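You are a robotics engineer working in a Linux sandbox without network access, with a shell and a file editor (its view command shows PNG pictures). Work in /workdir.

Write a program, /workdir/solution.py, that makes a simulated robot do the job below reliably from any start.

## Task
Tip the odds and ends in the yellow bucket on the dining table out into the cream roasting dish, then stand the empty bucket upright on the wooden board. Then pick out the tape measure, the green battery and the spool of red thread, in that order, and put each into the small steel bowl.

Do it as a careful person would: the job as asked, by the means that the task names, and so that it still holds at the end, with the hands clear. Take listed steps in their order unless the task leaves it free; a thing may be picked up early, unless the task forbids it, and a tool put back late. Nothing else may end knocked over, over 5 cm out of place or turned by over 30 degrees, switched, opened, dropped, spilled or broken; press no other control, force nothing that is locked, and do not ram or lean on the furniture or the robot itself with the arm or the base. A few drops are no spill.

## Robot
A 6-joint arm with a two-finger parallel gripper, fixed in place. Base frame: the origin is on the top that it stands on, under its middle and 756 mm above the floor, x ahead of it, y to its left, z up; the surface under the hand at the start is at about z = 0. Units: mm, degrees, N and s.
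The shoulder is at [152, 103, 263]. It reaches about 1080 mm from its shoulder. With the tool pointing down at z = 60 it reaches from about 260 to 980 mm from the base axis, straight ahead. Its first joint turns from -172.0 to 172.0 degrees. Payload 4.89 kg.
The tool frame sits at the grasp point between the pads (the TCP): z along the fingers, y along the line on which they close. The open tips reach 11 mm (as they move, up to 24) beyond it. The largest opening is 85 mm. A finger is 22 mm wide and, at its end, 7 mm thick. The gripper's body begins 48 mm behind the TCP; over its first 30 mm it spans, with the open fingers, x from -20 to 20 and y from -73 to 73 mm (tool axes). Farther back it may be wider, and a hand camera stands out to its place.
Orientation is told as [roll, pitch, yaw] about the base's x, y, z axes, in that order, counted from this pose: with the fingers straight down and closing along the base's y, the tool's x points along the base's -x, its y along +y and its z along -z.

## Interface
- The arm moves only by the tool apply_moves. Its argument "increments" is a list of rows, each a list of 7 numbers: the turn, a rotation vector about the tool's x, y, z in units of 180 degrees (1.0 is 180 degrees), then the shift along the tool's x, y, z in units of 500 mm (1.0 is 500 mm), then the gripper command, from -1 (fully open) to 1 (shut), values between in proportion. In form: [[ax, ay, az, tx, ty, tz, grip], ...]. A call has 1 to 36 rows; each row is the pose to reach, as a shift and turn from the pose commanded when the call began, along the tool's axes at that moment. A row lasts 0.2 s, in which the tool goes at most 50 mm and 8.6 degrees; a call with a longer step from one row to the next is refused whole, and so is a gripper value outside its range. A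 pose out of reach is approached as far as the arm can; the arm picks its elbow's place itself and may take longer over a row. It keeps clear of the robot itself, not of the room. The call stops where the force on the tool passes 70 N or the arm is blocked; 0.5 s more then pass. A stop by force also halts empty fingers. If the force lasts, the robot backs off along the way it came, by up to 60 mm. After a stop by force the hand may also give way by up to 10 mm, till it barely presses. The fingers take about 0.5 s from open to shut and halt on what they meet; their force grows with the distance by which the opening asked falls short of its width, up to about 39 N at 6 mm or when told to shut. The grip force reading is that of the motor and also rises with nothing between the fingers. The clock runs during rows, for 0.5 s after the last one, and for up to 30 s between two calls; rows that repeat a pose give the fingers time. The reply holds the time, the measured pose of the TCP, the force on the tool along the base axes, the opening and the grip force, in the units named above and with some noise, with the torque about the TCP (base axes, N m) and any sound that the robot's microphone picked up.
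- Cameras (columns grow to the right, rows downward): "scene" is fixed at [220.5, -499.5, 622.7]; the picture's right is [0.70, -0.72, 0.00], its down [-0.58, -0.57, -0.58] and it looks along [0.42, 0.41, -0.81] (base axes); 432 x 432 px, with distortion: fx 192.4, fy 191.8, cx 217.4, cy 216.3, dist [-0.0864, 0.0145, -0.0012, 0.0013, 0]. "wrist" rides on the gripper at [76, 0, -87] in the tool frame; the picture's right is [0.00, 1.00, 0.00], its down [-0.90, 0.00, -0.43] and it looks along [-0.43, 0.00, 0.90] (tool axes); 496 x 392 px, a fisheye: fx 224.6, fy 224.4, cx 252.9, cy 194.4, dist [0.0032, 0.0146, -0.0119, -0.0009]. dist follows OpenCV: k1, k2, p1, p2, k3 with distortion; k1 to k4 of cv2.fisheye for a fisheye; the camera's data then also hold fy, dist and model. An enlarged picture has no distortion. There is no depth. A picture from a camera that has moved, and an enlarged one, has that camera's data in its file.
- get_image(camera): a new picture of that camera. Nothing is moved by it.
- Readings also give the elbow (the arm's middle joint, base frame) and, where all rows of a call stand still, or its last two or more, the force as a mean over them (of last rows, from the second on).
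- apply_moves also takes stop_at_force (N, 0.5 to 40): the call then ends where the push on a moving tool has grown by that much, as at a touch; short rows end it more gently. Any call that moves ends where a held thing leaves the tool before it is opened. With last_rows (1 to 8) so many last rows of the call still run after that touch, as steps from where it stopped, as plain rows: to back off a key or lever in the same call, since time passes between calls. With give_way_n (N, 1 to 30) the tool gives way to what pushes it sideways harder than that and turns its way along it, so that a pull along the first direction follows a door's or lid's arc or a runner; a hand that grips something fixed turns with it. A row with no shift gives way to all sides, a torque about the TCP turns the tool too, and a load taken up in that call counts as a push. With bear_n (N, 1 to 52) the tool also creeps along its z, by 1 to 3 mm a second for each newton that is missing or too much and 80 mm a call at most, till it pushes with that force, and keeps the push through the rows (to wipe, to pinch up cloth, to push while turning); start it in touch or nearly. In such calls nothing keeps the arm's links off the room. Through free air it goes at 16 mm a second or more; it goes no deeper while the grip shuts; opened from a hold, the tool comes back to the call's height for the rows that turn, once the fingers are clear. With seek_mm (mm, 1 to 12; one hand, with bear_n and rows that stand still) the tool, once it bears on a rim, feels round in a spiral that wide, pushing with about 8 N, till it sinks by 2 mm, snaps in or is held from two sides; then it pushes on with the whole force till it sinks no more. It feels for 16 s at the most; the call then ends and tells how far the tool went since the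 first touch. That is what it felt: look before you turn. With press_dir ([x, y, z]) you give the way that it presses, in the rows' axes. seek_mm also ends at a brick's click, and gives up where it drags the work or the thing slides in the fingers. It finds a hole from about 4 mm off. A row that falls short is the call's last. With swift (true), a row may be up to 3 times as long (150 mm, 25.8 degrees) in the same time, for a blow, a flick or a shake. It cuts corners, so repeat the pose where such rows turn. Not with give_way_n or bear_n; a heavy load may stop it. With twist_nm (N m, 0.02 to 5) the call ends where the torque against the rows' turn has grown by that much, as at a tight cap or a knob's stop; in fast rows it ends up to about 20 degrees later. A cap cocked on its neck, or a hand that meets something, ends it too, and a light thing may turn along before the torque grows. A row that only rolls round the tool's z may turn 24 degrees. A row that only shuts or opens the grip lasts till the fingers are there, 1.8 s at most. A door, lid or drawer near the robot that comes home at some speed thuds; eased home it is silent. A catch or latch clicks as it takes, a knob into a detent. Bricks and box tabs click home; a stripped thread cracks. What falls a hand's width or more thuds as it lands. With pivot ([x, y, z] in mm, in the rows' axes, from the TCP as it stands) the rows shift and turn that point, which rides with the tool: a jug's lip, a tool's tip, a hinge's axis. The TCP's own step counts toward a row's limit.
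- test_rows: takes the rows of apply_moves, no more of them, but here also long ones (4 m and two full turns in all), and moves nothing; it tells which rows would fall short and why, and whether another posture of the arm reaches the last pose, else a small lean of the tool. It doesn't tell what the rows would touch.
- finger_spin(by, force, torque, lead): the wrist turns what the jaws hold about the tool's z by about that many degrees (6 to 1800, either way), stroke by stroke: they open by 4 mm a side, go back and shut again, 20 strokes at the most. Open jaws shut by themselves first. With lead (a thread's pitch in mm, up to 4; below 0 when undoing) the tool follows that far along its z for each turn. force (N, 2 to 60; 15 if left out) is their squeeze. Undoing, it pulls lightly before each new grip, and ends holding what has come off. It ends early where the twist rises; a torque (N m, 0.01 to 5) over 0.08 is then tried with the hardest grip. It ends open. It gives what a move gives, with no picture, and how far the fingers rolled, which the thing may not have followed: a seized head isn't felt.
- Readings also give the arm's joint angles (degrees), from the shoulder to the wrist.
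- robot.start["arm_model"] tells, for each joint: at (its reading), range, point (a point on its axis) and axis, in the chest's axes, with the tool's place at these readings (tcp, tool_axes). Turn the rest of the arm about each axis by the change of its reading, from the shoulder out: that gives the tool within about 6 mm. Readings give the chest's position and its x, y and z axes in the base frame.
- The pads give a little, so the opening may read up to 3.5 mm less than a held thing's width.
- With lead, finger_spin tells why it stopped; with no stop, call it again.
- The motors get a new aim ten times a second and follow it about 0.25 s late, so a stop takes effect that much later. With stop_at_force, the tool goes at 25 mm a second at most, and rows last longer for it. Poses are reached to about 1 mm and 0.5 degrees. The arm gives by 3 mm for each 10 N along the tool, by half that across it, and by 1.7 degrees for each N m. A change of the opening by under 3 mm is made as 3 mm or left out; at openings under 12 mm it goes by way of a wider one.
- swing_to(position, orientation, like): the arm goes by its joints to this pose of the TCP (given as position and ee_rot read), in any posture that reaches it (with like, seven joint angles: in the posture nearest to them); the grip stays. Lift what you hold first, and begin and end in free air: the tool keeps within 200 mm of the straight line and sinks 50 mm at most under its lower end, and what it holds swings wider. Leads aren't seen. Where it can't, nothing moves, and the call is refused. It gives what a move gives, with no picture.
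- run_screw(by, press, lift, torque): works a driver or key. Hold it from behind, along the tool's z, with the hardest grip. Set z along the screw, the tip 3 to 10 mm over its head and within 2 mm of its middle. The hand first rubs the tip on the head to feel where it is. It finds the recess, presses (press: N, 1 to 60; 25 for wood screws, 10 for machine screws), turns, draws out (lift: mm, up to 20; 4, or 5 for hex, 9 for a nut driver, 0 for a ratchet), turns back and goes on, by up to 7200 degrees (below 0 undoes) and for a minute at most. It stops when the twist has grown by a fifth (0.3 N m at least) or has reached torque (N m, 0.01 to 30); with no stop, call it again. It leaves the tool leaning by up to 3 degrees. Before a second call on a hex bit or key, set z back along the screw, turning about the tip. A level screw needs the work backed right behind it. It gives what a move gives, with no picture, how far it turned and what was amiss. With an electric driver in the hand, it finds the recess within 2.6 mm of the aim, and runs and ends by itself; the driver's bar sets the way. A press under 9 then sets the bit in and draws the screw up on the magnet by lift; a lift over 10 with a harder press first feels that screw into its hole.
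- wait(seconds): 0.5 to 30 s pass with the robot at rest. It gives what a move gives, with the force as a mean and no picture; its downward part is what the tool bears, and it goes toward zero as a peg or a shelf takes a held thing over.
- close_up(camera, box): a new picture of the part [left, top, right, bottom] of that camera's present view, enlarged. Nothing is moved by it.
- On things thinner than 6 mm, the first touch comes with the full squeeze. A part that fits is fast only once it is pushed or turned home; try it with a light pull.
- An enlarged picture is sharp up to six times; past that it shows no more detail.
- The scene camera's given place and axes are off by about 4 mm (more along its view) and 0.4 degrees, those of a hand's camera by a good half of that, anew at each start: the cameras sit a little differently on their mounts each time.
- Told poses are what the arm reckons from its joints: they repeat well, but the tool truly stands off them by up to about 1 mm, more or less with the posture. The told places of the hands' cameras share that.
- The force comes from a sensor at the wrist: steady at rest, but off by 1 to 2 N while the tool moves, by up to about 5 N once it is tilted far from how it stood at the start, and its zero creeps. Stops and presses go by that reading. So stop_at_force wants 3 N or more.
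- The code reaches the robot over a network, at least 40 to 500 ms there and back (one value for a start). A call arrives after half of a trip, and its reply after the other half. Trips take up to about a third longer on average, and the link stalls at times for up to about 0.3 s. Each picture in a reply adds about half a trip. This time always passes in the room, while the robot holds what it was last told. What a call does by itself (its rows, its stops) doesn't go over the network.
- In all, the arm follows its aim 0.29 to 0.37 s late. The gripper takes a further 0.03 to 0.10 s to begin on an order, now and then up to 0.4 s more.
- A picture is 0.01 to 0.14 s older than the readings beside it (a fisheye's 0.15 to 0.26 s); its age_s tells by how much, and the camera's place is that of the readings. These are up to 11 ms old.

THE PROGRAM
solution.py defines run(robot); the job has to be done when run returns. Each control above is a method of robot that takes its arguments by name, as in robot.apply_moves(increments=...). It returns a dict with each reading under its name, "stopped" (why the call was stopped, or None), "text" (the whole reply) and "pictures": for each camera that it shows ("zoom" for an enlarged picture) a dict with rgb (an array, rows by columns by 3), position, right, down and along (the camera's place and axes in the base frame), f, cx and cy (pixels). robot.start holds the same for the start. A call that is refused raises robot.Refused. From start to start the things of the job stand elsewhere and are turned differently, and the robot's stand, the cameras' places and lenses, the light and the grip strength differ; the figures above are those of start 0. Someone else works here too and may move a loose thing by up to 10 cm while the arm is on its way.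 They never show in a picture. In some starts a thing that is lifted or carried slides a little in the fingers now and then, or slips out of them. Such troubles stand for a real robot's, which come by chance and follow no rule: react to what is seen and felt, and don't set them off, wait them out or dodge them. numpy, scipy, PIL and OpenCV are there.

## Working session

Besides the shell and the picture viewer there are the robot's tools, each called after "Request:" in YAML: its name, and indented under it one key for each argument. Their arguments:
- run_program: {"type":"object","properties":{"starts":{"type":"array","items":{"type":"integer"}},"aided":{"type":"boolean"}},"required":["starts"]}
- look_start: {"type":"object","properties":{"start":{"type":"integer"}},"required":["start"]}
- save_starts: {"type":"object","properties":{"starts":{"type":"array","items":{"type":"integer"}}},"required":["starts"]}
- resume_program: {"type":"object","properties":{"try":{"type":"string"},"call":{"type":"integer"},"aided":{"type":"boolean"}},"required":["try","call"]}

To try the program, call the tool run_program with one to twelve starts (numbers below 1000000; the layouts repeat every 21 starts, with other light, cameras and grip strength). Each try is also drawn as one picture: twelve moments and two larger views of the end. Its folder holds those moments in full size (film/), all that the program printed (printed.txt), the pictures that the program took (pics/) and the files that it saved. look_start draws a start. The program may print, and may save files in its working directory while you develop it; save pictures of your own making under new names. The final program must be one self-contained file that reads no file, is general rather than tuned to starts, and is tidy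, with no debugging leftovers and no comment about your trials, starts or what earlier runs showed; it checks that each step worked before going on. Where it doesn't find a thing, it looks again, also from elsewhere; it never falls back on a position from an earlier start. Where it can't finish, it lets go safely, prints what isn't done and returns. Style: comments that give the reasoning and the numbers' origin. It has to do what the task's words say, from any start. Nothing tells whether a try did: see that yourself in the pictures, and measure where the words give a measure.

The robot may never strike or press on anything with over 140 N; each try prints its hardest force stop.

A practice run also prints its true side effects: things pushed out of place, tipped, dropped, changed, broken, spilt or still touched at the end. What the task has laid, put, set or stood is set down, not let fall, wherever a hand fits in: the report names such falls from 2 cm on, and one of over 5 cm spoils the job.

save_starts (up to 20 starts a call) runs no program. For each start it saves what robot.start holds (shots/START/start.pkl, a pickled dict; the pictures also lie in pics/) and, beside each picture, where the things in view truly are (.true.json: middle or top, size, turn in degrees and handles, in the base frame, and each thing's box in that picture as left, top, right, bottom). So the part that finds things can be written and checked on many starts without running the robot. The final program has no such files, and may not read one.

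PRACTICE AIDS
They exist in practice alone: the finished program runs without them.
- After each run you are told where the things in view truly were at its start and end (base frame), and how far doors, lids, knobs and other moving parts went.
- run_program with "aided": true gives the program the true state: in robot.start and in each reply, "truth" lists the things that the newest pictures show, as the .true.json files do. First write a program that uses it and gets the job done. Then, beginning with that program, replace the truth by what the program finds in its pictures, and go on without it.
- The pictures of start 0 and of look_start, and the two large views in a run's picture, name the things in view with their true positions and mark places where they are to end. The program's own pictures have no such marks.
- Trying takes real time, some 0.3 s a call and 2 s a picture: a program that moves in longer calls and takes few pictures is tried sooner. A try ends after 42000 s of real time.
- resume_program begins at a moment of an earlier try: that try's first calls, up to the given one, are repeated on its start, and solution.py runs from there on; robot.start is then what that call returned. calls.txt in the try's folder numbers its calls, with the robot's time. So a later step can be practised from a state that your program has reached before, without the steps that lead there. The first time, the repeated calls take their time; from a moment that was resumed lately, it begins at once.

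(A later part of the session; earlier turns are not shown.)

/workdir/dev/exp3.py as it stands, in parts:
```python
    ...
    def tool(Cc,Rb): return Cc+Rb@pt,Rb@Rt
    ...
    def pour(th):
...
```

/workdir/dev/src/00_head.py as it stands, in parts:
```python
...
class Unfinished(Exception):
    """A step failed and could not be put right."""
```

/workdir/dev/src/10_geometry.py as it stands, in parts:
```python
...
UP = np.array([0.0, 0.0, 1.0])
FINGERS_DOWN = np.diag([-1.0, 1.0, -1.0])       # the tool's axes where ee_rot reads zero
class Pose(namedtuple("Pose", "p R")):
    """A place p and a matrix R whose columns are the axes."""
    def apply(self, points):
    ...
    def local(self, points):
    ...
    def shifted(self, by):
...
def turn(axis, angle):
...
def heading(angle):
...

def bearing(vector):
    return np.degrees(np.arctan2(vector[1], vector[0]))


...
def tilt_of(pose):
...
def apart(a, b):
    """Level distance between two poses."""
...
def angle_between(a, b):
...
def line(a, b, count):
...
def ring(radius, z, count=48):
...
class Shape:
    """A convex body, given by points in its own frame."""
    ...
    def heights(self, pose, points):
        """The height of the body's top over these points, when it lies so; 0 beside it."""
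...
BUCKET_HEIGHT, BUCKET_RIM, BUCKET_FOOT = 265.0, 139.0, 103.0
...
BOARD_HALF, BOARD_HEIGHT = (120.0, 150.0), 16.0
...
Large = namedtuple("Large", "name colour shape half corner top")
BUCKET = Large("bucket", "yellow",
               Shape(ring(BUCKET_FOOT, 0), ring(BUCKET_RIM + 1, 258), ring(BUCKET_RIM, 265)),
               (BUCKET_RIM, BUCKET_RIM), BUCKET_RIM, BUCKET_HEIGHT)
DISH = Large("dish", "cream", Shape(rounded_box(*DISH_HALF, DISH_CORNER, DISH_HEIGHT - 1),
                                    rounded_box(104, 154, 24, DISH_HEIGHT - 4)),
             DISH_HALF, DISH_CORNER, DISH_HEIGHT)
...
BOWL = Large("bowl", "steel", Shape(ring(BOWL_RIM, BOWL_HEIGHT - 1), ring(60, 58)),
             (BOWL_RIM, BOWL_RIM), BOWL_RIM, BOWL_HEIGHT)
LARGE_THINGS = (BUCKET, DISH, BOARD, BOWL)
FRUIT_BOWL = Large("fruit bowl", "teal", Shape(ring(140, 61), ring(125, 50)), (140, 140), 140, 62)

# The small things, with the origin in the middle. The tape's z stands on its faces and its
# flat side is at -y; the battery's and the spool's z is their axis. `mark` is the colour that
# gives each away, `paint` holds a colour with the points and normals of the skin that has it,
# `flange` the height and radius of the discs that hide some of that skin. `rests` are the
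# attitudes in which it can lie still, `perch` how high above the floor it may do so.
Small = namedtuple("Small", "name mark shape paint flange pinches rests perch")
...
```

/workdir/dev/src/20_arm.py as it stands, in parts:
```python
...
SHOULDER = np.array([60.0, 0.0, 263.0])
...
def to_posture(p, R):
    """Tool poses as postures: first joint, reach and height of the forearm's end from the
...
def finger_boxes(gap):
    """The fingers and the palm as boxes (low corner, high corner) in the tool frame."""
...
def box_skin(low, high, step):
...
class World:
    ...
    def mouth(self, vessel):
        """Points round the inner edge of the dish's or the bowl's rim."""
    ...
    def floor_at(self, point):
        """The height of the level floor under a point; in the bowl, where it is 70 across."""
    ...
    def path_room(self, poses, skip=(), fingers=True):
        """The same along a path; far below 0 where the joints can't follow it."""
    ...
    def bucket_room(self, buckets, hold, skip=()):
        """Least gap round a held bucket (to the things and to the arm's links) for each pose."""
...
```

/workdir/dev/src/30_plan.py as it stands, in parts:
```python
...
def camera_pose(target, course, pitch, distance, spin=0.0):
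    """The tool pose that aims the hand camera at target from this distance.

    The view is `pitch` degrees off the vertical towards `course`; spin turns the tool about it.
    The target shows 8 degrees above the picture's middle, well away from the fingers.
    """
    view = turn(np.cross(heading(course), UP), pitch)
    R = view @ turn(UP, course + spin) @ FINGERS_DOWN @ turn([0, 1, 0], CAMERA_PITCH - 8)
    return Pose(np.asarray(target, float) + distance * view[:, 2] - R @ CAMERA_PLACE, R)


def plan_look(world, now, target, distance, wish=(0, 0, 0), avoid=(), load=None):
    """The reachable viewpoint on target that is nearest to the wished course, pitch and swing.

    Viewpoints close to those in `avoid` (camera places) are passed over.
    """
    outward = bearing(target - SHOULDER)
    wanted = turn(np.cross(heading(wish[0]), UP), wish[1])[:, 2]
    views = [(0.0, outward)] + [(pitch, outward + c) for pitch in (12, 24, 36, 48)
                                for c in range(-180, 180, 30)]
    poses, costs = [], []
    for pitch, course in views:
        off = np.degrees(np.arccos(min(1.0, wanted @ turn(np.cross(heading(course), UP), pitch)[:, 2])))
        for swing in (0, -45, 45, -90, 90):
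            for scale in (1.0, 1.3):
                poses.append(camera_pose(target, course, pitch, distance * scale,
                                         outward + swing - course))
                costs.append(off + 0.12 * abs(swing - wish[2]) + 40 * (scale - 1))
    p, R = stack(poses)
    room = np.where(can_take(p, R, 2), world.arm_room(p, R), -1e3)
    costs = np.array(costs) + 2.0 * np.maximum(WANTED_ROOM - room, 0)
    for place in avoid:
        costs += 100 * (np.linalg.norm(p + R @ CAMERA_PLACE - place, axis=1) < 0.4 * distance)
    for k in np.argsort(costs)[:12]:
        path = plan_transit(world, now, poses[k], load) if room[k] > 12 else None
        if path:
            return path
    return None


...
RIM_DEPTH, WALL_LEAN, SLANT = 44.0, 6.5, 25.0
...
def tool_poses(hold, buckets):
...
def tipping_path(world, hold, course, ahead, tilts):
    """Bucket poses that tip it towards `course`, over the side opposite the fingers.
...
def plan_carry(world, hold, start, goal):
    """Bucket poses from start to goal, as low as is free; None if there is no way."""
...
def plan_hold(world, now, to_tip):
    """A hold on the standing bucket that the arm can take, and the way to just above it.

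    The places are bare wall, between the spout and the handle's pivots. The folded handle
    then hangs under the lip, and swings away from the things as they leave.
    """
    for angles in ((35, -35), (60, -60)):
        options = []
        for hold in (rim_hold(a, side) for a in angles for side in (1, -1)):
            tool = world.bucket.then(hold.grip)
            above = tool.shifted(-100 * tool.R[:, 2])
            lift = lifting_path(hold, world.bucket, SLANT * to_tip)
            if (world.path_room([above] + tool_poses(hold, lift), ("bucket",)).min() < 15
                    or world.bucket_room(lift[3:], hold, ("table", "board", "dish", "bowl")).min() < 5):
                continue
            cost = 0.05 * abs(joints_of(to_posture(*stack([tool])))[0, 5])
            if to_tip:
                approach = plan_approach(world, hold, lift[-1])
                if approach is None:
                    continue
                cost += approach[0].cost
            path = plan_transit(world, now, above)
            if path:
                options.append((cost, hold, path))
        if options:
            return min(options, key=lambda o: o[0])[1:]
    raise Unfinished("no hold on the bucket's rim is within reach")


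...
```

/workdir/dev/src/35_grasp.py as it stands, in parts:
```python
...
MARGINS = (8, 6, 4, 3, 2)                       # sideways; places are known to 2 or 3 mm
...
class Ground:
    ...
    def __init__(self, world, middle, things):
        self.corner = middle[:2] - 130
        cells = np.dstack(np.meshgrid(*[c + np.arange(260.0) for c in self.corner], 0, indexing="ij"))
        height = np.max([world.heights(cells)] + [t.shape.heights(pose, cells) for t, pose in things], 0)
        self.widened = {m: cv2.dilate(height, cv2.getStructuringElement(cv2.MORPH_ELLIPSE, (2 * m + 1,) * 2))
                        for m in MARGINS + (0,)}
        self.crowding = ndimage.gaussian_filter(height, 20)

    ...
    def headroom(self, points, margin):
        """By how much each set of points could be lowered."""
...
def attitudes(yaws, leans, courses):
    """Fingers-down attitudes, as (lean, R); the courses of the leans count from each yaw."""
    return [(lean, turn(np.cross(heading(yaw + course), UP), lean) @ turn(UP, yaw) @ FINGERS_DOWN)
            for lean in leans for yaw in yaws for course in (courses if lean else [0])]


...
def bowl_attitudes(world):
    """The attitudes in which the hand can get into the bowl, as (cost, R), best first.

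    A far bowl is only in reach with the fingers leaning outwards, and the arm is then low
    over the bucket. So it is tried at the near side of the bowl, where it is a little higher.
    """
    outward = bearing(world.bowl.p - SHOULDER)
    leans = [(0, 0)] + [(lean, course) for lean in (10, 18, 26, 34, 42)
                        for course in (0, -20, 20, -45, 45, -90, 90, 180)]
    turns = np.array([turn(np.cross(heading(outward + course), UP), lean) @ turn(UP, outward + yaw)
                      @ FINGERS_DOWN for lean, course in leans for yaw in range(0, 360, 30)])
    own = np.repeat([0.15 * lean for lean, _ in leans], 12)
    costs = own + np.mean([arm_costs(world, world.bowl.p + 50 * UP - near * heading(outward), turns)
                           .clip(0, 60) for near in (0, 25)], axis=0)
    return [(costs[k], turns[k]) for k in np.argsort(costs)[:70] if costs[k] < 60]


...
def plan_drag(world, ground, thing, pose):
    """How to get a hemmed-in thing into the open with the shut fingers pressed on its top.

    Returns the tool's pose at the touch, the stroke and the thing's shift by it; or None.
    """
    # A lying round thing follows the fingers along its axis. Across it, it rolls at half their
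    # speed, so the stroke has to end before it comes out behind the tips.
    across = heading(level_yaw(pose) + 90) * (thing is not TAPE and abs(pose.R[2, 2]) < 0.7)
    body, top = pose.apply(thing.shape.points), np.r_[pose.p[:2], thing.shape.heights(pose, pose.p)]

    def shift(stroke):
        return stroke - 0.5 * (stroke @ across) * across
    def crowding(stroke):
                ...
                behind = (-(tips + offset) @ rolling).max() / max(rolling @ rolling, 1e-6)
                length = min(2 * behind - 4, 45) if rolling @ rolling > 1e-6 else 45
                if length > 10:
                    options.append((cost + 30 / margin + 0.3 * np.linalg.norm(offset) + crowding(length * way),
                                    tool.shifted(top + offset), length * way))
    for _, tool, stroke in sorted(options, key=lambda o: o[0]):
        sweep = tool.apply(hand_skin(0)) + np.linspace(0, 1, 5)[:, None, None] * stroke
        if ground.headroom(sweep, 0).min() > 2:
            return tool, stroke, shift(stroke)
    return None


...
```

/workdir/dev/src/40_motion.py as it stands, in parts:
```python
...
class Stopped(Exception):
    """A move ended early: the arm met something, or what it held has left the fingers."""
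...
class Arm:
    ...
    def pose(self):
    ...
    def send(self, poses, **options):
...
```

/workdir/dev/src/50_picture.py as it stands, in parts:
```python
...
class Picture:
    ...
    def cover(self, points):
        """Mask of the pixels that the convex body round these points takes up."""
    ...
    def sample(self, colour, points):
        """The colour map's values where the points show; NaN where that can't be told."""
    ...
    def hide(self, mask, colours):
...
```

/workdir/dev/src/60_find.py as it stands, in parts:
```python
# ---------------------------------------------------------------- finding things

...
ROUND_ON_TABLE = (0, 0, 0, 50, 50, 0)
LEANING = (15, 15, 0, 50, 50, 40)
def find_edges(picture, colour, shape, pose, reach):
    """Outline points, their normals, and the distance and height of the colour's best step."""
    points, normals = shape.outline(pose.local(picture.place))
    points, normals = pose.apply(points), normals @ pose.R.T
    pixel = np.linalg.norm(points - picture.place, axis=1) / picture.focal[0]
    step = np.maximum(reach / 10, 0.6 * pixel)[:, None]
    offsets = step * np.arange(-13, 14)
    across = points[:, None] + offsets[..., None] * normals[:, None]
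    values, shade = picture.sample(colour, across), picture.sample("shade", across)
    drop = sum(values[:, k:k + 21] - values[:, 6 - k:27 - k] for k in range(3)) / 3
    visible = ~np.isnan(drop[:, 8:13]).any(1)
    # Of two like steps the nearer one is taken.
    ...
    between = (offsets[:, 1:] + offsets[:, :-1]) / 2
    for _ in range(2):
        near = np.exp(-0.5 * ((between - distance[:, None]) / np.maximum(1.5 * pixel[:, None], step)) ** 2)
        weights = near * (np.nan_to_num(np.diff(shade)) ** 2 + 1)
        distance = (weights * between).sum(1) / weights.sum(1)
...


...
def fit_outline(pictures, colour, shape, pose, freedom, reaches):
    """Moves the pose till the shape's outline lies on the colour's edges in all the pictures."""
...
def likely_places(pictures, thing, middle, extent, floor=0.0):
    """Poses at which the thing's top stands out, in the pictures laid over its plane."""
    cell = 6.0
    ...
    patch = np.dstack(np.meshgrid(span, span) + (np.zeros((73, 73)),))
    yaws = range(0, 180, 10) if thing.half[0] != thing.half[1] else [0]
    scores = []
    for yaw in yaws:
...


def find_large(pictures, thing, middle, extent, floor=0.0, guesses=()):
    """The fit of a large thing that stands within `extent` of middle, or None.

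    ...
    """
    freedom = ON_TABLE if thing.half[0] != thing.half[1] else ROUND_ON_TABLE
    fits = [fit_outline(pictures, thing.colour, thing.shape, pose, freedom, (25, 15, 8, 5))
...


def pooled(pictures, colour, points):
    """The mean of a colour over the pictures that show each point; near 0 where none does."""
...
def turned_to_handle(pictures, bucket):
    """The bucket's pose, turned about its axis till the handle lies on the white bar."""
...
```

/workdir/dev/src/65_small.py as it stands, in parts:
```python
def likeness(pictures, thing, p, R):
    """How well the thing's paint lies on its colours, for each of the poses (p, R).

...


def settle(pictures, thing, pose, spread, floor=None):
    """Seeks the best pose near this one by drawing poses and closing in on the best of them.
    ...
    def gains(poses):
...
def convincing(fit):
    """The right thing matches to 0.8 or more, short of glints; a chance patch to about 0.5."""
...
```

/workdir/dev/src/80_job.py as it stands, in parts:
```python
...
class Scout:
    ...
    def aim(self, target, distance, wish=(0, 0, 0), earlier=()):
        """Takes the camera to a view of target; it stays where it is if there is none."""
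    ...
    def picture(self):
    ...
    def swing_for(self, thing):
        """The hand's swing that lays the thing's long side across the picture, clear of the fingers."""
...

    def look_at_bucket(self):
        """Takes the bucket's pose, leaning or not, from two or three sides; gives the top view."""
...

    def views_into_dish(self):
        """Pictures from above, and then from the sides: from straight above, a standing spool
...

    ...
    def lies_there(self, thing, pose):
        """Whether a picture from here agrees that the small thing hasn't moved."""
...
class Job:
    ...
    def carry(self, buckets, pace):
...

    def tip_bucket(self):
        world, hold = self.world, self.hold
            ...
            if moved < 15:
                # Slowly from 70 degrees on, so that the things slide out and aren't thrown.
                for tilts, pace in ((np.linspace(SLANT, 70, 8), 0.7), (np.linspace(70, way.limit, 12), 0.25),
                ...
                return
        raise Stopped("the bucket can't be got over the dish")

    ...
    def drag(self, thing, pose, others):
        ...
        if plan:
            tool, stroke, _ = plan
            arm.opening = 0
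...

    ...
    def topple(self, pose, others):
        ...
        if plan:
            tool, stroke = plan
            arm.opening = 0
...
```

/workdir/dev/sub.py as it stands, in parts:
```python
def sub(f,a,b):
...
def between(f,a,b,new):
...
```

```bash
cd /workdir; cat > dev/t2.py <<'EOF'
import pickle,glob,numpy as np,json,os,re
for d in sorted(glob.glob('runs/0*_start*')):
    ps=sorted(glob.glob(d+'/p[0-9]*.pkl'))
    if len(ps)<3: continue
    s=d.split('start')[1]
    first={}; out=[]
    for f in glob.glob('shots/%s/pics/*.true.json'%s):
        j=json.load(open(f))
        its=j if isinstance(j,list) else j.get('things',j)
        for it in (its if isinstance(its,list) else []):
            c=it.get('centre') or it.get('middle')
            if c: first[it['name']]=np.array(c)
    for p in ps:
        o=pickle.load(open(p,'rb'))
        t=o.get('truth') if isinstance(o,dict) else None
        if not t: continue
        for n,v in t.items():
            if n in('bucket','tape measure','battery','spool of thread'): 
                continue
            c=np.array(v['centre'])
            if n in first and np.linalg.norm(c-first[n])>15 and np.linalg.norm(c-first[n])<400: out.append((os.path.basename(p),n,int(np.linalg.norm(c-first[n]))))
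            first[n]=c
    print(d,len(first),out[:6])
EOF
python3 dev/t2.py 2>&1 | tail -70; cat dev/shim.py
```

```text
runs/009_start0 12 [('p003.pkl', 'table candle', 300), ('p018.pkl', 'bucket handle', 112), ('p020.pkl', 'bucket handle', 335), ('p025.pkl', 'bucket handle', 73), ('p028.pkl', 'bucket handle', 75), ('p030.pkl', 'bucket handle', 346)]
runs/010_start22 12 [('p018.pkl', 'bucket handle', 102), ('p021.pkl', 'bucket handle', 352), ('p026.pkl', 'bucket handle', 50), ('p029.pkl', 'bucket handle', 53), ('p031.pkl', 'bucket handle', 378), ('p033.pkl', 'bucket handle', 171)]
runs/010_start23 12 [('p018.pkl', 'bucket handle', 110), ('p025.pkl', 'bucket handle', 58), ('p028.pkl', 'bucket handle', 51), ('p031.pkl', 'table candle', 299), ('p031.pkl', 'bucket handle', 382), ('p033.pkl', 'table candle', 299)]
runs/010_start24 12 [('p018.pkl', 'bucket handle', 102), ('p033.pkl', 'table candle', 300), ('p033.pkl', 'bucket handle', 169), ('p033.pkl', 'candlestick', 300), ('p036.pkl', 'bucket handle', 86), ('p040.pkl', 'table candle', 300)]
runs/010_start25 9 [('p018.pkl', 'bucket handle', 109)]
runs/010_start26 12 [('p018.pkl', 'bucket handle', 106), ('p025.pkl', 'bucket handle', 64), ('p028.pkl', 'bucket handle', 69), ('p031.pkl', 'bucket handle', 384), ('p033.pkl', 'bucket handle', 169), ('p033.pkl', 'table candle', 300)]
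runs/010_start27 11 [('p003.pkl', 'orange', 91), ('p018.pkl', 'bucket handle', 114), ('p020.pkl', 'bucket handle', 357), ('p025.pkl', 'bucket handle', 74)]
runs/010_start28 12 [('p018.pkl', 'bucket handle', 115), ('p021.pkl', 'bucket handle', 306), ('p026.pkl', 'bucket handle', 94), ('p029.pkl', 'bucket handle', 94), ('p033.pkl', 'bucket handle', 171), ('p033.pkl', 'orange', 110)]
runs/010_start29 12 [('p018.pkl', 'bucket handle', 119), ('p021.pkl', 'bucket handle', 360), ('p026.pkl', 'bucket handle', 76), ('p029.pkl', 'bucket handle', 74), ('p033.pkl', 'bucket handle', 170), ('p033.pkl', 'table candle', 299)]
runs/010_start30 12 [('p018.pkl', 'bucket handle', 107), ('p025.pkl', 'bucket handle', 67), ('p028.pkl', 'bucket handle', 68), ('p031.pkl', 'bucket handle', 335), ('p033.pkl', 'bucket handle', 170), ('p033.pkl', 'table candle', 300)]
runs/010_start31 12 [('p018.pkl', 'bucket handle', 107), ('p025.pkl', 'bucket handle', 84), ('p028.pkl', 'bucket handle', 84), ('p031.pkl', 'bucket handle', 384), ('p033.pkl', 'table candle', 299), ('p033.pkl', 'bucket handle', 169)]
runs/010_start32 12 [('p018.pkl', 'bucket handle', 112), ('p026.pkl', 'bucket handle', 75), ('p029.pkl', 'bucket handle', 75), ('p033.pkl', 'bucket handle', 169), ('p033.pkl', 'table candle', 299), ('p033.pkl', 'orange', 110)]
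runs/010_start34 9 [('p018.pkl', 'bucket handle', 110), ('p025.pkl', 'bucket handle', 66)]
runs/012_start22 8 [('p012.pkl', 'bucket handle', 18), ('p015.pkl', 'bucket handle', 96), ('p018.pkl', 'bucket handle', 188), ('p024.pkl', 'bucket handle', 58), ('p030.pkl', 'bucket handle', 21), ('p033.pkl', 'bucket handle', 46)]
runs/012_start34 9 [('p012.pkl', 'bucket handle', 19), ('p015.pkl', 'bucket handle', 89), ('p018.pkl', 'bucket handle', 78), ('p024.pkl', 'bucket handle', 49), ('p027.pkl', 'bucket handle', 20), ('p030.pkl', 'bucket handle', 28)]
runs/013_start26 13 [('p058.pkl', 'bucket handle', 161), ('p068.pkl', 'bucket handle', 187), ('p068.pkl', 'table candle', 300), ('p088.pkl', 'orange', 125), ('p098.pkl', 'orange', 76), ('p103.pkl', 'orange', 76)]
runs/014_start1 12 [('p026.pkl', 'table candle', 299), ('p048.pkl', 'bucket handle', 199), ('p064.pkl', 'table candle', 299), ('p064.pkl', 'bucket handle', 142), ('p074.pkl', 'bucket handle', 192), ('p074.pkl', 'orange', 111)]
runs/014_start10 12 [('p056.pkl', 'bucket handle', 169), ('p066.pkl', 'bucket handle', 180), ('p066.pkl', 'table candle', 299), ('p066.pkl', 'candlestick', 299), ('p066.pkl', 'orange', 65), ('p090.pkl', 'orange', 110)]
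runs/014_start26 12 [('p058.pkl', 'bucket handle', 164), ('p068.pkl', 'bucket handle', 189), ('p068.pkl', 'table candle', 300), ('p088.pkl', 'orange', 125), ('p098.pkl', 'orange', 76), ('p126.pkl', 'orange', 76)]
runs/014_start3 12 [('p045.pkl', 'bucket handle', 16), ('p048.pkl', 'table candle', 300), ('p048.pkl', 'candlestick', 300), ('p054.pkl', 'table candle', 300), ('p054.pkl', 'candlestick', 300), ('p062.pkl', 'bucket handle', 307)]
runs/015_start11 12 [('p036.pkl', 'bucket handle', 356), ('p050.pkl', 'bucket handle', 393), ('p060.pkl', 'bucket handle', 185), ('p060.pkl', 'orange', 111)]
runs/015_start13 13 [('p050.pkl', 'table candle', 300), ('p050.pkl', 'bucket handle', 252), ('p062.pkl', 'table candle', 300), ('p062.pkl', 'bucket handle', 191), ('p062.pkl', 'orange', 125), ('p071.pkl', 'orange', 65)]
runs/015_start2 12 [('p038.pkl', 'bucket handle', 347), ('p054.pkl', 'bucket handle', 206), ('p054.pkl', 'table candle', 299), ('p064.pkl', 'bucket handle', 187), ('p064.pkl', 'table candle', 299), ('p064.pkl', 'orange', 125)]
runs/015_start3 12 [('p038.pkl', 'bucket handle', 325), ('p052.pkl', 'bucket handle', 147), ('p062.pkl', 'bucket handle', 178), ('p062.pkl', 'candlestick', 300), ('p062.pkl', 'orange', 76)]
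runs/015_start4 9 [('p036.pkl', 'bucket handle', 226)]
runs/015_start5 12 [('p005.pkl', 'table candle', 299), ('p056.pkl', 'orange', 91), ('p056.pkl', 'bucket handle', 166), ('p066.pkl', 'table candle', 299), ('p066.pkl', 'candlestick', 299), ('p066.pkl', 'bucket handle', 180)]
runs/016_start11 12 [('p036.pkl', 'bucket handle', 192), ('p050.pkl', 'bucket handle', 247), ('p060.pkl', 'bucket handle', 186), ('p060.pkl', 'orange', 111)]
runs/016_start13 12 [('p050.pkl', 'bucket handle', 347), ('p060.pkl', 'table candle', 300), ('p060.pkl', 'bucket handle', 189), ('p069.pkl', 'orange', 65), ('p096.pkl', 'orange', 110), ('p106.pkl', 'orange', 110)]
runs/016_start3 13 [('p036.pkl', 'bucket handle', 313), ('p050.pkl', 'bucket handle', 48), ('p060.pkl', 'bucket handle', 175), ('p060.pkl', 'candlestick', 300), ('p080.pkl', 'orange', 76)]
runs/016_start4 12 [('p054.pkl', 'bucket handle', 183), ('p064.pkl', 'bucket handle', 178), ('p064.pkl', 'table candle', 299), ('p064.pkl', 'candlestick', 299)]
runs/016_start5 13 [('p005.pkl', 'table candle', 299), ('p056.pkl', 'orange', 91), ('p056.pkl', 'bucket handle', 176), ('p066.pkl', 'table candle', 299), ('p066.pkl', 'candlestick', 299), ('p066.pkl', 'bucket handle', 184)]
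runs/017_start12 12 [('p038.pkl', 'bucket handle', 234), ('p050.pkl', 'bucket handle', 233), ('p056.pkl', 'table candle', 299), ('p056.pkl', 'orange', 111), ('p056.pkl', 'candlestick', 299), ('p067.pkl', 'bucket handle', 97)]
runs/017_start14 12 [('p054.pkl', 'bucket handle', 228), ('p064.pkl', 'orange', 110), ('p064.pkl', 'table candle', 299), ('p064.pkl', 'bucket handle', 190), ('p142.pkl', 'orange', 91), ('p150.pkl', 'orange', 65)]
runs/017_start15 12 [('p036.pkl', 'bucket handle', 147), ('p048.pkl', 'bucket handle', 192), ('p058.pkl', 'bucket handle', 179), ('p058.pkl', 'table candle', 299), ('p058.pkl', 'orange', 110), ('p085.pkl', 'orange', 91)]
runs/017_start4 12 [('p054.pkl', 'bucket handle', 176), ('p064.pkl', 'bucket handle', 179), ('p064.pkl', 'table candle', 299), ('p064.pkl', 'candlestick', 299), ('p064.pkl', 'orange', 126)]
runs/017_start6 12 [('p036.pkl', 'bucket handle', 161), ('p048.pkl', 'bucket handle', 55), ('p058.pkl', 'bucket handle', 173), ('p058.pkl', 'table candle', 299), ('p058.pkl', 'orange', 110), ('p080.pkl', 'orange', 110)]
runs/017_start7 12 [('p005.pkl', 'table candle', 300), ('p036.pkl', 'bucket handle', 89), ('p048.pkl', 'bucket handle', 239), ('p061.pkl', 'candlestick', 300), ('p061.pkl', 'bucket handle', 184), ('p061.pkl', 'orange', 110)]
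runs/017_start8 12 [('p005.pkl', 'table candle', 299), ('p038.pkl', 'bucket handle', 304), ('p054.pkl', 'orange', 65), ('p054.pkl', 'bucket handle', 119), ('p064.pkl', 'table candle', 299), ('p064.pkl', 'orange', 110)]
runs/017_start9 12 [('p036.pkl', 'bucket handle', 361), ('p052.pkl', 'bucket handle', 269), ('p062.pkl', 'bucket handle', 187), ('p062.pkl', 'table candle', 299), ('p092.pkl', 'orange', 65), ('p095.pkl', 'orange', 110)]
runs/018_start14 12 [('p054.pkl', 'bucket handle', 228), ('p064.pkl', 'orange', 110), ('p064.pkl', 'table candle', 299), ('p064.pkl', 'bucket handle', 186), ('p094.pkl', 'orange', 110), ('p097.pkl', 'orange', 65)]
runs/018_start16 12 [('p005.pkl', 'table candle', 299), ('p005.pkl', 'candlestick', 299), ('p038.pkl', 'bucket handle', 291), ('p054.pkl', 'bucket handle', 105), ('p064.pkl', 'table candle', 299), ('p064.pkl', 'bucket handle', 179)]
runs/018_start17 12 [('p038.pkl', 'bucket handle', 243), ('p050.pkl', 'bucket handle', 223), ('p058.pkl', 'table candle', 299), ('p058.pkl', 'candlestick', 299), ('p061.pkl', 'table candle', 299), ('p061.pkl', 'candlestick', 299)]
runs/018_start18 12 [('p036.pkl', 'bucket handle', 102), ('p050.pkl', 'bucket handle', 243), ('p060.pkl', 'bucket handle', 195), ('p060.pkl', 'orange', 111), ('p060.pkl', 'candlestick', 299), ('p080.pkl', 'orange', 91)]
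runs/018_start19 12 [('p052.pkl', 'bucket handle', 385), ('p058.pkl', 'table candle', 299), ('p089.pkl', 'bucket handle', 170), ('p089.pkl', 'table candle', 299), ('p089.pkl', 'orange', 91), ('p099.pkl', 'bucket handle', 175)]
runs/018_start20 12 [('p036.pkl', 'bucket handle', 111), ('p050.pkl', 'bucket handle', 227), ('p060.pkl', 'bucket handle', 190), ('p060.pkl', 'orange', 111), ('p060.pkl', 'candlestick', 299), ('p082.pkl', 'orange', 110)]
runs/018_start6 12 [('p036.pkl', 'bucket handle', 156), ('p048.pkl', 'bucket handle', 65), ('p058.pkl', 'bucket handle', 191), ('p058.pkl', 'table candle', 299), ('p058.pkl', 'orange', 110), ('p091.pkl', 'orange', 110)]
runs/018_start7 12 [('p005.pkl', 'table candle', 300), ('p036.pkl', 'bucket handle', 88), ('p048.pkl', 'bucket handle', 240), ('p058.pkl', 'candlestick', 300), ('p058.pkl', 'bucket handle', 183), ('p058.pkl', 'orange', 110)]


# ======================================================================== DEV SHIM
import pickle as _pk, sys as _sys, time as _time, traceback as _tb
_LOG = open('log.txt', 'a') if False else None
def log(*a):
    with open('log.txt', 'a') as f: print(*a, file=f)
class _Spy:
    def __init__(s, robot):
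        s._r = robot; s.start = robot.start; s.Refused = robot.Refused; s.n = 0; s.last = robot.start; s.truth = {}; s.tag = ''
        s._note(robot.start)
    def _note(s, r):
        for t in r.get('truth') or []: s.truth[t['name']] = t
    def _who(s):
        f = _sys._getframe(2); names = []
        while f and f.f_code.co_name not in ('run', '_run'):
            names.append(f.f_code.co_name); f = f.f_back
        return '<'.join(n for n in names if n not in ('send', 'picture', '<lambda>', '<listcomp>'))[:70]
    def __getattr__(s, name):
        def call(**kw):
            r = getattr(s._r, name)(**kw); s.n += 1; s._note(r)
            if name in ('get_image', 'close_up'):
                d = list(r['pictures'].values())[0]
                _pk.dump(dict(data=d, position=s.last['position'], ee_rot=s.last['ee_rot'], gap=s.last['finger_gap'], truth=dict(s.truth), seen=[t['name'] for t in r.get('truth') or []], tag=s.tag, who=s._who()), open('p%03d.pkl' % s.n, 'wb'))
                log(s.n, name, s.tag, s._who())
            elif name == 'apply_moves':
                s.last = r
                log(s.n, 't', r['t'], s._who(), 'rows', len(kw['increments']), 'p', r['position'], 'F', r['wrist_force'], 'gap', r['finger_gap'], r['grip_force'], *(['STOP', r['stopped']] if r['stopped'] else []), *[l for l in r['text'].split('\n') if 'sound' in l.lower() or 'heard' in l.lower()])
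            return r
        return call
```

```bash
cd /workdir; cat > dev/t2.py <<'EOF'
import pickle,glob,numpy as np,json,os,re
for d in sorted(glob.glob('runs/01[4-8]_start*')):
    ps=sorted(glob.glob(d+'/p[0-9]*.pkl'))
    last={}; out=[]; lastwho=''
    log=open(d+'/log.txt').read().split('\n')
    touch=[int(l.split()[0]) for l in log if re.match(r'\d+ t ',l) and re.search(r'feel|set_fingers|drag|carry',l)]
    for p in ps:
        o=pickle.load(open(p,'rb')); n_=int(os.path.basename(p)[1:4])
        for n in o['seen']:
            if n not in('bucket','tape measure','battery','spool of thread'): continue
            c=np.array(o['truth'][n]['centre'])
            if n in last and np.linalg.norm(c-last[n][0])>6 and not any(last[n][1]<t<n_ for t in touch): out.append((n_,n,int(np.linalg.norm(c-last[n][0])),o['who'][:25]))
            last[n]=(c,n_)
    if out: print(d,out[:6])
EOF
python3 dev/t2.py 2>&1 | tail -30; grep -h "left the tool" -B3 -A3 runs/014_start10/log.txt runs/014_start3/log.txt | cut -c1-220 | head -40
```

```text
runs/014_start10 [(214, 'spool of thread', 54, 'place<g<transfer')]
runs/016_start4 [(134, 'battery', 51, 'place<g<transfer'), (150, 'battery', 73, 'place<g<transfer'), (166, 'battery', 75, 'place<g<transfer'), (242, 'battery', 44, 'place<g<transfer'), (294, 'spool of thread', 73, 'place<g<transfer')]
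runs/017_start15 [(85, 'tape measure', 47, 'look_at<place<g<transfer'), (90, 'tape measure', 58, 'place<g<transfer')]
runs/017_start7 [(86, 'tape measure', 56, 'look_at<place<g<transfer'), (91, 'tape measure', 56, 'place<g<transfer')]
runs/018_start7 [(83, 'tape measure', 56, 'look_at<place<g<transfer'), (88, 'tape measure', 56, 'place<g<transfer')]
123 t 247.6 follow<shift<pick<g<transfer rows 11 p [509.3, -476.1, 128.3] F [0.0, 0.5, -0.1] gap 48.6 43.4
  >> pick  cpu 0.1
  release cost 60 tcp z 73.6 lean 18 thing r 38 z 56 tilt 81 room 34
125 t 253.0 follow<go<place<g<transfer rows 27 p [884.6, -171.2, 148.0] F [0.1, -0.2, 0.2] gap 0.0 35.6 STOP stopped in row 20: the held thing left the tool; the commanded pose is now the measured one heard: thud
  !! place Stopped('stopped in row 20: the held thing left the tool; the commanded pose is now the measured one')
126 t 254.6 set_fingers<let_go<g<transfer rows 3 p [884.6, -171.1, 147.8] F [-0.1, 0.1, -0.1] gap 8.0 0.0
128 t 257.6 follow<shift<let_go<g<transfer rows 10 p [859.7, -167.8, 245.1] F [0.0, 0.2, -0.2] gap 8.0 0.0
  >> let_go  cpu 0.0
--
30 get_image  take_bucket<g<see_to_bucket
32 t 57.2 feel<take_bucket<g<see_to_bucket rows 22 p [560.9, -526.2, 220.4] F [-0.1, -0.1, 1.0] gap 55.0 0.0
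33 t 58.9 set_fingers<take_bucket<g<see_to_bucket rows 3 p [561.0, -526.0, 220.7] F [1.3, 1.0, 1.5] gap 14.1 21.8
35 t 62.1 follow<carry<take_bucket<g<see_to_bucket rows 11 p [558.8, -527.3, 340.0] F [-0.3, -0.4, -6.4] gap 9.6 22.0 STOP stopped in row 11: the held thing left the tool; the commanded pose is now the measured one
  !! take_bucket Stopped('stopped in row 11: the held thing left the tool; the commanded pose is now the measured one')
37 t 64.8 follow<let_go<g<see_to_bucket rows 9 p [561.7, -525.2, 263.9] F [-2.7, 2.5, 18.7] gap 8.3 21.8
39 t 66.5 feel<let_go<g<see_to_bucket rows 10 p [562.9, -525.3, 255.2] F [0.0, 0.0, -2.0] gap 8.0 22.0 STOP stopped in row 4: the force on the tool changed by as much as was asked; the commanded pose now lies on the row'
40 t 68.7 set_fingers<let_go<g<see_to_bucket rows 3 p [563.0, -525.4, 255.2] F [0.0, -0.5, 0.5] gap 55.0 0.0
```

```bash
cd /workdir; cp -r dev/src dev/src_018; awk 'length>100 {print FILENAME":"FNR": "$0}' dev/src/*.py | sed 's/dev.src.//'; cat dev/sub.py; grep -n "plan_drag" dev/t7.py dev/t8.py
```

```text
20_arm.py:236:         jumps = np.abs(np.diff(to_posture(p, R)[:, [0, 3, 5]], axis=0)).max(1, initial=0) > np.pi / 2
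30_plan.py:70:         off = np.degrees(np.arccos(min(1.0, wanted @ turn(np.cross(heading(course), UP), pitch)[:, 2])))
30_plan.py:94: PLAY, SAG = 7.0, 3.0                            # degrees that it may rock in them, and usually hangs
30_plan.py:113:     grip = Pose(out * (BUCKET_RIM - 1) + UP * BUCKET_HEIGHT + RIM_DEPTH * z, np.c_[np.cross(y, z), y, z])
30_plan.py:200:             path = [Pose(x.p + bow * np.sin(np.pi * s) * across + height * UP, turn(UP, s * spin) @ x.R)
30_plan.py:221:         path = plan_carry(world, hold, start, tipping_path(world, hold, way.course, way.ahead, [SLANT])[0])
30_plan.py:240:                     or world.bucket_room(lift[3:], hold, ("table", "board", "dish", "bowl")).min() < 5):
35_grasp.py:12:         cells = np.dstack(np.meshgrid(*[c + np.arange(260.0) for c in self.corner], 0, indexing="ij"))
35_grasp.py:13:         height = np.max([world.heights(cells)] + [t.shape.heights(pose, cells) for t, pose in things], 0)
35_grasp.py:14:         self.widened = {m: cv2.dilate(height, cv2.getStructuringElement(cv2.MORPH_ELLIPSE, (2 * m + 1,) * 2))
35_grasp.py:30:     return np.vstack([box_skin(low, high, 4 if high[2] > 0 else 12) for low, high in finger_boxes(gap)])
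35_grasp.py:74:         return min((c for c, _ in bowl_attitudes(trial)), default=60) + 0.1 * np.abs(offset) @ [2, 1, 0]
35_grasp.py:142:             square = Rotation.from_rotvec(np.cross(axis, R[:, 1]) * np.sign(axis @ R[:, 1])).as_matrix()
35_grasp.py:196:         free = np.array([ground.headroom(top + offsets[:, None] + hand, m) > 2 for m in MARGINS + (0,)])
35_grasp.py:206:                     options.append((cost + 30 / margin + 0.3 * np.linalg.norm(offset) + crowding(length * way),
40_motion.py:43:         reached = np.argmin([np.linalg.norm(x.p - here.p) + 5 * angle_between(x, here) for x in poses])
40_motion.py:75:         count = int(max(np.linalg.norm(goal.p - start.p) / step, angle_between(start, goal) / 2)) + 2
50_picture.py:11:         self.centre = np.array([data["cx"], data["cy"]]) - 0.5     # counted from the first pixel's middle
50_picture.py:17:             hidden |= np.hypot(columns - self.centre[0], rows - self.centre[1]) > 1.08 * self.focal[0]
50_picture.py:86:     # Near black may be the case's shaded side or the mirror of the bowl's inside, so it says little.
60_find.py:28:         near = np.exp(-0.5 * ((between - distance[:, None]) / np.maximum(1.5 * pixel[:, None], step)) ** 2)
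60_find.py:31:     return points[visible], normals[visible], distance[visible], drop.max(1)[visible], pixel[visible]
60_find.py:142:         return pooled(pictures, "cream", np.array([x.apply(bar - [out, 0, 0]) for x in poses])).mean(1)
65_small.py:56:     spots.sort(key=lambda s: -sum(np.nansum(p.sample(thing.mark, s + ring(9, 0, 8))) for p in pictures))
65_small.py:66:         around += [picture.sample(thing.mark, pose.apply(points + out * normals)) for out in (7, 20)]
65_small.py:86:         free.append(settle(pictures, thing, lifted[gains(lifted).argmax()], (20, 20, 20, 6, 6, 10), floor))
65_small.py:100:             picture.hide(picture.cover(world.mouth(DISH)) | picture.cover(world.mouth(BOWL)), picture.maps)
80_job.py:95:         turned = abs(wrap(2 * (fit.pose.yaw - old.yaw))) / 2 if thing.half[0] != thing.half[1] else 0
80_job.py:99:         """The hand's swing that lays the thing's long side across the picture, clear of the fingers."""
80_job.py:101:         return wrap(2 * (pose.yaw - bearing(pose.p - SHOULDER))) / 2 * (thing.half[0] != thing.half[1])
80_job.py:108:             self.aim(target, distance * (1 + 0.4 * len(failed)), (0, 0, self.swing_for(thing)), failed)
80_job.py:128:                      and world.distance(f.pose.apply(ring(BUCKET_FOOT - 5, 2)), ("bucket",)).min() > 0]
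80_job.py:132:                 level = [f for f in (fit_outline(pictures, BUCKET.colour, BUCKET.shape, seed, LEANING,
80_job.py:147:             self.aim(place, 300, (bearing(place - SHOULDER) + side, 36, self.swing_for(DISH)), views)
80_job.py:196:             if fit and (released and vessel is BOWL or convincing(fit) and (vessel or fit.match > 0.8)):
80_job.py:316:                 for tilts, pace in ((np.linspace(SLANT, 70, 8), 0.7), (np.linspace(70, way.limit, 12), 0.25),
80_job.py:349:         """Tips it out and stands it on the board, as far as the pictures show that it needs to be."""
80_job.py:414:         clearing = [(move, other) for other in riders or others for move in (self.set_aside, self.drag)]
80_job.py:439:         if not (self.doubted and apart(self.doubted, pose) < 5 or self.scout.lies_there(thing, pose)):
def sub(f,a,b):
    f=f if '/' in f else __import__('glob').glob('/workdir/dev/src/'+f+'*')[0]
    s=open(f).read(); assert s.count(a)==1,(f,a,s.count(a)); open(f,'w').write(s.replace(a,b))

def between(f,a,b,new):
    f=__import__('glob').glob('/workdir/dev/src/'+f+'*')[0]; s=open(f).read(); assert s.count(a)==1,(a,s.count(a)); i=s.index(a); j=s.index(b,i) if b else len(s); open(f,'w').write(s[:i]+new+s[j:])
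dev/t7.py:26:        d=plan_drag(w,g,thing,pose)
```

```bash
cd /workdir; sed -n 20,40p dev/t7.py; cat > dev/e.py <<'EOF'
exec(open('dev/sub.py').read())
sub('10','''def bearing(vector):''','''def slanted(course, angle):
    """The turn that makes something that points down lean by this angle towards `course`."""
    return turn(np.cross(heading(course), UP), angle)


def bearing(vector):''')
sub('10','''FRUIT_BOWL = Large("fruit bowl", "teal", Shape(ring(140, 61), ring(125, 50)), (140, 140), 140, 62)
''','''FRUIT_BOWL = Large("fruit bowl", "teal", Shape(ring(140, 61), ring(125, 50)), (140, 140), 140, 62)


def oblong(thing):
    return thing.half[0] != thing.half[1]

''')
sub('20','''        jumps = np.abs(np.diff(to_posture(p, R)[:, [0, 3, 5]], axis=0)).max(1, initial=0) > np.pi / 2
        room[1:][jumps] = -1e3
''','''        steps = np.abs(np.diff(to_posture(p, R)[:, [0, 3, 5]], axis=0))
        room[1:][steps.max(1, initial=0) > np.pi / 2] = -1e3
''')
sub('30','''    view = turn(np.cross(heading(course), UP), pitch)
''','''    view = slanted(course, pitch)
''')
sub('30','''    wanted = turn(np.cross(heading(wish[0]), UP), wish[1])[:, 2]
''','''    wanted = slanted(*wish[:2])[:, 2]
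''')
sub('30','''wanted @ turn(np.cross(heading(course), UP), pitch)[:, 2])))''','''wanted @ slanted(course, pitch)[:, 2])))''')
sub('30','''# degrees that it may rock in them, and usually hangs''','''# degrees by which it may rock, and mostly hangs''')
sub('30','''    grip = Pose(out * (BUCKET_RIM - 1) + UP * BUCKET_HEIGHT + RIM_DEPTH * z, np.c_[np.cross(y, z), y, z])
''','''    rim = out * (BUCKET_RIM - 1) + UP * BUCKET_HEIGHT
    grip = Pose(rim + RIM_DEPTH * z, np.c_[np.cross(y, z), y, z])
''')
sub('30','''            path = [Pose(x.p + bow * np.sin(np.pi * s) * across + height * UP, turn(UP, s * spin) @ x.R)
                    for s, x in zip(share, unturned)]
''','''            path = [Pose(x.p + bow * np.sin(np.pi * s) * across + height * UP,
                         turn(UP, s * spin) @ x.R) for s, x in zip(share, unturned)]
''')
sub('30','''        path = plan_carry(world, hold, start, tipping_path(world, hold, way.course, way.ahead, [SLANT])[0])
''','''        goal, = tipping_path(world, hold, way.course, way.ahead, [SLANT])
        path = plan_carry(world, hold, start, goal)
''')
sub('30','''            if (world.path_room([above] + tool_poses(hold, lift), ("bucket",)).min() < 15
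                    or world.bucket_room(lift[3:], hold, ("table", "board", "dish", "bowl")).min() < 5):
''','''            low_things = "table", "board", "dish", "bowl"
            if (world.path_room([above] + tool_poses(hold, lift), ("bucket",)).min() < 15
                    or world.bucket_room(lift[3:], hold, low_things).min() < 5):
''')
between('35','''        cells = np.dstack(np.meshgrid(''','''        self.crowding''','''        x, y = (c + np.arange(260.0) for c in self.corner)
        cells = np.dstack(np.meshgrid(x, y, 0, indexing="ij"))
        tops = [thing.shape.heights(pose, cells) for thing, pose in things]
        height = np.max([world.heights(cells)] + tops, axis=0)
        discs = {m: cv2.getStructuringElement(cv2.MORPH_ELLIPSE, (2 * m + 1, 2 * m + 1))
                 for m in MARGINS + (0,)}
        self.widened = {m: cv2.dilate(height, disc) for m, disc in discs.items()}
''')
sub('35','''    return np.vstack([box_skin(low, high, 4 if high[2] > 0 else 12) for low, high in finger_boxes(gap)])
''','''    return np.vstack([box_skin(low, high, 4 if high[2] > 0 else 12)
                      for low, high in finger_boxes(gap)])
''')
sub('35','''    return [(lean, turn(np.cross(heading(yaw + course), UP), lean) @ turn(UP, yaw) @ FINGERS_DOWN)''','''    return [(lean, slanted(yaw + course, lean) @ turn(UP, yaw) @ FINGERS_DOWN)''')
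sub('35','''    turns = np.array([turn(np.cross(heading(outward + course), UP), lean) @ turn(UP, outward + yaw)
                      @ FINGERS_DOWN for lean, course in leans for yaw in range(0, 360, 30)])
''','''    turns = np.array([slanted(outward + course, lean) @ turn(UP, outward + yaw) @ FINGERS_DOWN
                      for lean, course in leans for yaw in range(0, 360, 30)])
''')
sub('35','''        return min((c for c, _ in bowl_attitudes(trial)), default=60) + 0.1 * np.abs(offset) @ [2, 1, 0]
''','''        best = min((c for c, _ in bowl_attitudes(trial)), default=60)
        return best + 0.1 * np.abs(offset) @ [2, 1, 0]
''')
sub('35','''            square = Rotation.from_rotvec(np.cross(axis, R[:, 1]) * np.sign(axis @ R[:, 1])).as_matrix()
            held = Pose(tool.local(middle) * [1, 0, 1], R.T @ square @ pose.R)
''','''            square = Rotation.from_rotvec(np.cross(axis, R[:, 1]) * np.sign(axis @ R[:, 1]))
            held = Pose(tool.local(middle) * [1, 0, 1], R.T @ square.as_matrix() @ pose.R)
''')
sub('35','''        free = np.array([ground.headroom(top + offsets[:, None] + hand, m) > 2 for m in MARGINS + (0,)])
''','''        free = np.array([ground.headroom(top + offsets[:, None] + hand, m) > 2
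                         for m in MARGINS + (0,)])
''')
sub('35','''                    options.append((cost + 30 / margin + 0.3 * np.linalg.norm(offset) + crowding(length * way),
                                    tool.shifted(top + offset), length * way))
''','''                    extra = 30 / margin + 0.3 * np.linalg.norm(offset) + crowding(length * way)
                    options.append((cost + extra, tool.shifted(top + offset), length * way))
''')
sub('35','''            return tool, stroke, shift(stroke)''','''            return tool, stroke''')
sub('35','''    Returns the tool's pose at the touch, the stroke and the thing's shift by it; or None.''','''    Returns the tool's pose at the touch and the stroke, or None.''')
sub('80','''            tool, stroke, _ = plan''','''            tool, stroke = plan''')
sub('40','''        reached = np.argmin([np.linalg.norm(x.p - here.p) + 5 * angle_between(x, here) for x in poses])
        self.trail += poses[:reached + 1]
''','''        away = [np.linalg.norm(x.p - here.p) + 5 * angle_between(x, here) for x in poses]
        self.trail += poses[:np.argmin(away) + 1]
''')
sub('40','''        count = int(max(np.linalg.norm(goal.p - start.p) / step, angle_between(start, goal) / 2)) + 2
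        rows = line(start, goal, count)[1:]
''','''        steps = max(np.linalg.norm(goal.p - start.p) / step, angle_between(start, goal) / 2)
        rows = line(start, goal, int(steps) + 2)[1:]
''')
sub('50','''        self.centre = np.array([data["cx"], data["cy"]]) - 0.5     # counted from the first pixel's middle
''','''        self.centre = np.array([data["cx"], data["cy"]]) - 0.5  # from the first pixel's middle
''')
sub('50','''            hidden |= np.hypot(columns - self.centre[0], rows - self.centre[1]) > 1.08 * self.focal[0]
''','''            radius = np.hypot(columns - self.centre[0], rows - self.centre[1])
            hidden |= radius > 1.08 * self.focal[0]
''')
sub('50','''    # Near black may be the case's shaded side or the mirror of the bowl's inside, so it says little.''','''    # Near black may be the case's shaded side or the bowl's mirroring inside, so it says little.''')
sub('60','''    for _ in range(2):
        near = np.exp(-0.5 * ((between - distance[:, None]) / np.maximum(1.5 * pixel[:, None], step)) ** 2)
''','''    window = np.maximum(1.5 * pixel[:, None], step)
    for _ in range(2):
        near = np.exp(-0.5 * ((between - distance[:, None]) / window) ** 2)
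''')
sub('60','''    return points[visible], normals[visible], distance[visible], drop.max(1)[visible], pixel[visible]
''','''    return [x[visible] for x in (points, normals, distance, drop.max(1), pixel)]
''')
sub('60','''        return pooled(pictures, "cream", np.array([x.apply(bar - [out, 0, 0]) for x in poses])).mean(1)
''','''        points = np.array([x.apply(bar - [out, 0, 0]) for x in poses])
        return pooled(pictures, "cream", points).mean(1)
''')
sub('60','''range(0, 180, 10) if thing.half[0] != thing.half[1] else [0]''','''range(0, 180, 10) if oblong(thing) else [0]''')
sub('60','''ON_TABLE if thing.half[0] != thing.half[1] else ROUND_ON_TABLE''','''ON_TABLE if oblong(thing) else ROUND_ON_TABLE''')
sub('60','''# ---------------------------------------------------------------- finding things''','''# ---------------------------------------------------------------- finding the large things''')
sub('65','''def likeness(pictures, thing, p, R):''','''# ---------------------------------------------------------------- finding the small things

def likeness(pictures, thing, p, R):''')
sub('65','''    spots.sort(key=lambda s: -sum(np.nansum(p.sample(thing.mark, s + ring(9, 0, 8))) for p in pictures))
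''','''    spots.sort(key=lambda s: -np.nansum([p.sample(thing.mark, s + ring(9, 0, 8))
                                         for p in pictures]))
''')
sub('65','''        around += [picture.sample(thing.mark, pose.apply(points + out * normals)) for out in (7, 20)]
''','''        around += [picture.sample(thing.mark, pose.apply(points + out * normals))
                   for out in (7, 20)]
''')
sub('65','''        free.append(settle(pictures, thing, lifted[gains(lifted).argmax()], (20, 20, 20, 6, 6, 10), floor))
''','''        seed = lifted[gains(lifted).argmax()]
        free.append(settle(pictures, thing, seed, (20, 20, 20, 6, 6, 10), floor))
''')
sub('65','''            picture.hide(picture.cover(world.mouth(DISH)) | picture.cover(world.mouth(BOWL)), picture.maps)
''','''            for hollow in (DISH, BOWL):
                picture.hide(picture.cover(world.mouth(hollow)), picture.maps)
''')
sub('80',''' / 2 if thing.half[0] != thing.half[1] else 0''',''' / 2 if oblong(thing) else 0''')
sub('80','''"""The hand's swing that lays the thing's long side across the picture, clear of the fingers."""''','''"""The hand's swing that lays the thing's long side across the picture, off the fingers."""''')
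sub('80',''' / 2 * (thing.half[0] != thing.half[1])''',''' / 2 if oblong(thing) else 0''')
sub('80','''            self.aim(target, distance * (1 + 0.4 * len(failed)), (0, 0, self.swing_for(thing)), failed)
''','''            wish = 0, 0, self.swing_for(thing)
            self.aim(target, distance * (1 + 0.4 * len(failed)), wish, failed)
''')
between('80','''    def look_at_bucket(self):''','''    def views_into_dish''','''    def fit_bucket(self, pictures):
        """The fits of the bucket as standing clear and level on the table or on the board."""
        world = self.world
        for floor in (0, BOARD_HEIGHT):
            fit = find_large(pictures, BUCKET, world.bucket.p, 400, floor)
            if fit and fit.match > 0.8 and world.floor_at(fit.pose.p) == floor:
                foot = fit.pose.apply(ring(BUCKET_FOOT - 5, 2))
                if world.distance(foot, ("bucket",)).min() > 0:
                    yield fit

    def fit_leaning_bucket(self, pictures):
        """Its fits as having come down on the edge of the board or the dish."""
        for seed in likely_places(pictures, BUCKET, self.world.bucket.p, 600, 20.0):
            fit = fit_outline(pictures, BUCKET.colour, BUCKET.shape, seed, LEANING,
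                              (60, 40, 25, 15, 8, 5))
            if fit.match > 0.6 and tilt_of(fit.pose) < 35:
                yield fit

    def look_at_bucket(self):
        """Takes the bucket's pose from above, or from the sides too; gives the top view."""
        world, pictures = self.world, []
        outward = bearing(world.bucket.p - SHOULDER)
        for distance, wish in ((330, (0, 0, 0)), (400, (outward + 60, 36, 0)),
                               (400, (outward - 60, 36, 0)), (520, (outward, 24, 0))):
            self.aim(world.bucket.p + BUCKET_HEIGHT * UP, distance, wish, pictures)
            pictures.append(self.picture())
            fits = list(self.fit_bucket(pictures))
            if not fits and len(pictures) > 2:
                fits = list(self.fit_leaning_bucket(pictures))
            if fits:
                world.bucket = turned_to_handle(pictures, max(fits, key=lambda f: f.match).pose)
                return pictures[0]
        raise Unfinished("the bucket isn't to be found standing")

''')
sub('80','''            self.aim(place, 300, (bearing(place - SHOULDER) + side, 36, self.swing_for(DISH)), views)
''','''            wish = bearing(place - SHOULDER) + side, 36, self.swing_for(DISH)
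            self.aim(place, 300, wish, views)
''')
sub('80','''            if fit and (released and vessel is BOWL or convincing(fit) and (vessel or fit.match > 0.8)):
''','''            expected = fit and released and vessel is BOWL
            if expected or convincing(fit) and (vessel or fit.match > 0.8):
''')
between('80','''                # Slowly from 70 degrees on''','''        raise Stopped("the bucket can't be got over the dish")''','''                return self.pour(way)
''')
sub('80','''    def tip_bucket(self):''','''    def pour(self, way):
        def tilt(first, last, count, pace):
            tilts = np.linspace(first, last, count)
            self.carry(tipping_path(self.world, self.hold, way.course, way.ahead, tilts), pace)

        tilt(SLANT, 70, 8, 0.7)
        # Slowly from here on, so that the things slide out and aren't thrown.
        tilt(70, way.limit, 12, 0.25)
        self.tipped = True
        self.arm.send([self.arm.pose] * 5)
        tilt(way.limit, SLANT, 20, 0.7)

    def tip_bucket(self):''')
sub('80','''"""Tips it out and stands it on the board, as far as the pictures show that it needs to be."""''','''"""Tips it out and stands it on the board, as far as the pictures show a need to."""''')
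sub('80','''        clearing = [(move, other) for other in riders or others for move in (self.set_aside, self.drag)]
''','''        clearing = [(move, other) for other in riders or others
                    for move in (self.set_aside, self.drag)]
''')
sub('80','''        if not (self.doubted and apart(self.doubted, pose) < 5 or self.scout.lies_there(thing, pose)):
''','''        found_twice = self.doubted and apart(self.doubted, pose) < 5
        if not (found_twice or self.scout.lies_there(thing, pose)):
''')
EOF
python3 dev/e.py; awk 'length>100 {print FILENAME":"FNR": "$0}' dev/src/*.py; grep -n "np.cross(heading" dev/src/*.py
```

```text
    s=rng.integers(21); w=make_world(s,globals()); w.bucket=standing(*w.board.p[:2],0,16)
    thing=[TAPE,BATTERY,BATTERY,SPOOL,SPOOL][rng.integers(5)]
    pose,p=jam(w,thing); pose=pose.shifted(rng.normal(0,1.5,3)*[1,1,0]); p=w.dish.local(pose.p); hist=[]; t=time.time()
    for k in range(4):
        g=Ground(w,pose.p,[]); G=plan_grasps(w,g,thing,pose,2)
        if G: hist.append('grasp %.0f'%G[0].cost); break
        d=plan_drag(w,g,thing,pose)
        if not d: hist.append('NONE'); break
        hist.append('drag %.0f/%.0f lean %.0f'%(np.linalg.norm(d[1]),np.linalg.norm(d[2]),180-tilt_of(d[0]))); pose=pose.shifted(d[2])
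    tally[thing.name,len(hist),hist[-1][:4]]+=1
    if len(hist)>2 or hist[-1]=='NONE' or len(sys.argv)>3: print(s,thing.name,p.round(),'axis',(w.dish.R.T@pose.R[:,2]).round(1),hist,'%.1fs'%(time.time()-t))
print(sorted(tally.items()))
dev/src/10_geometry.py:42:    return turn(np.cross(heading(course), UP), angle)
```

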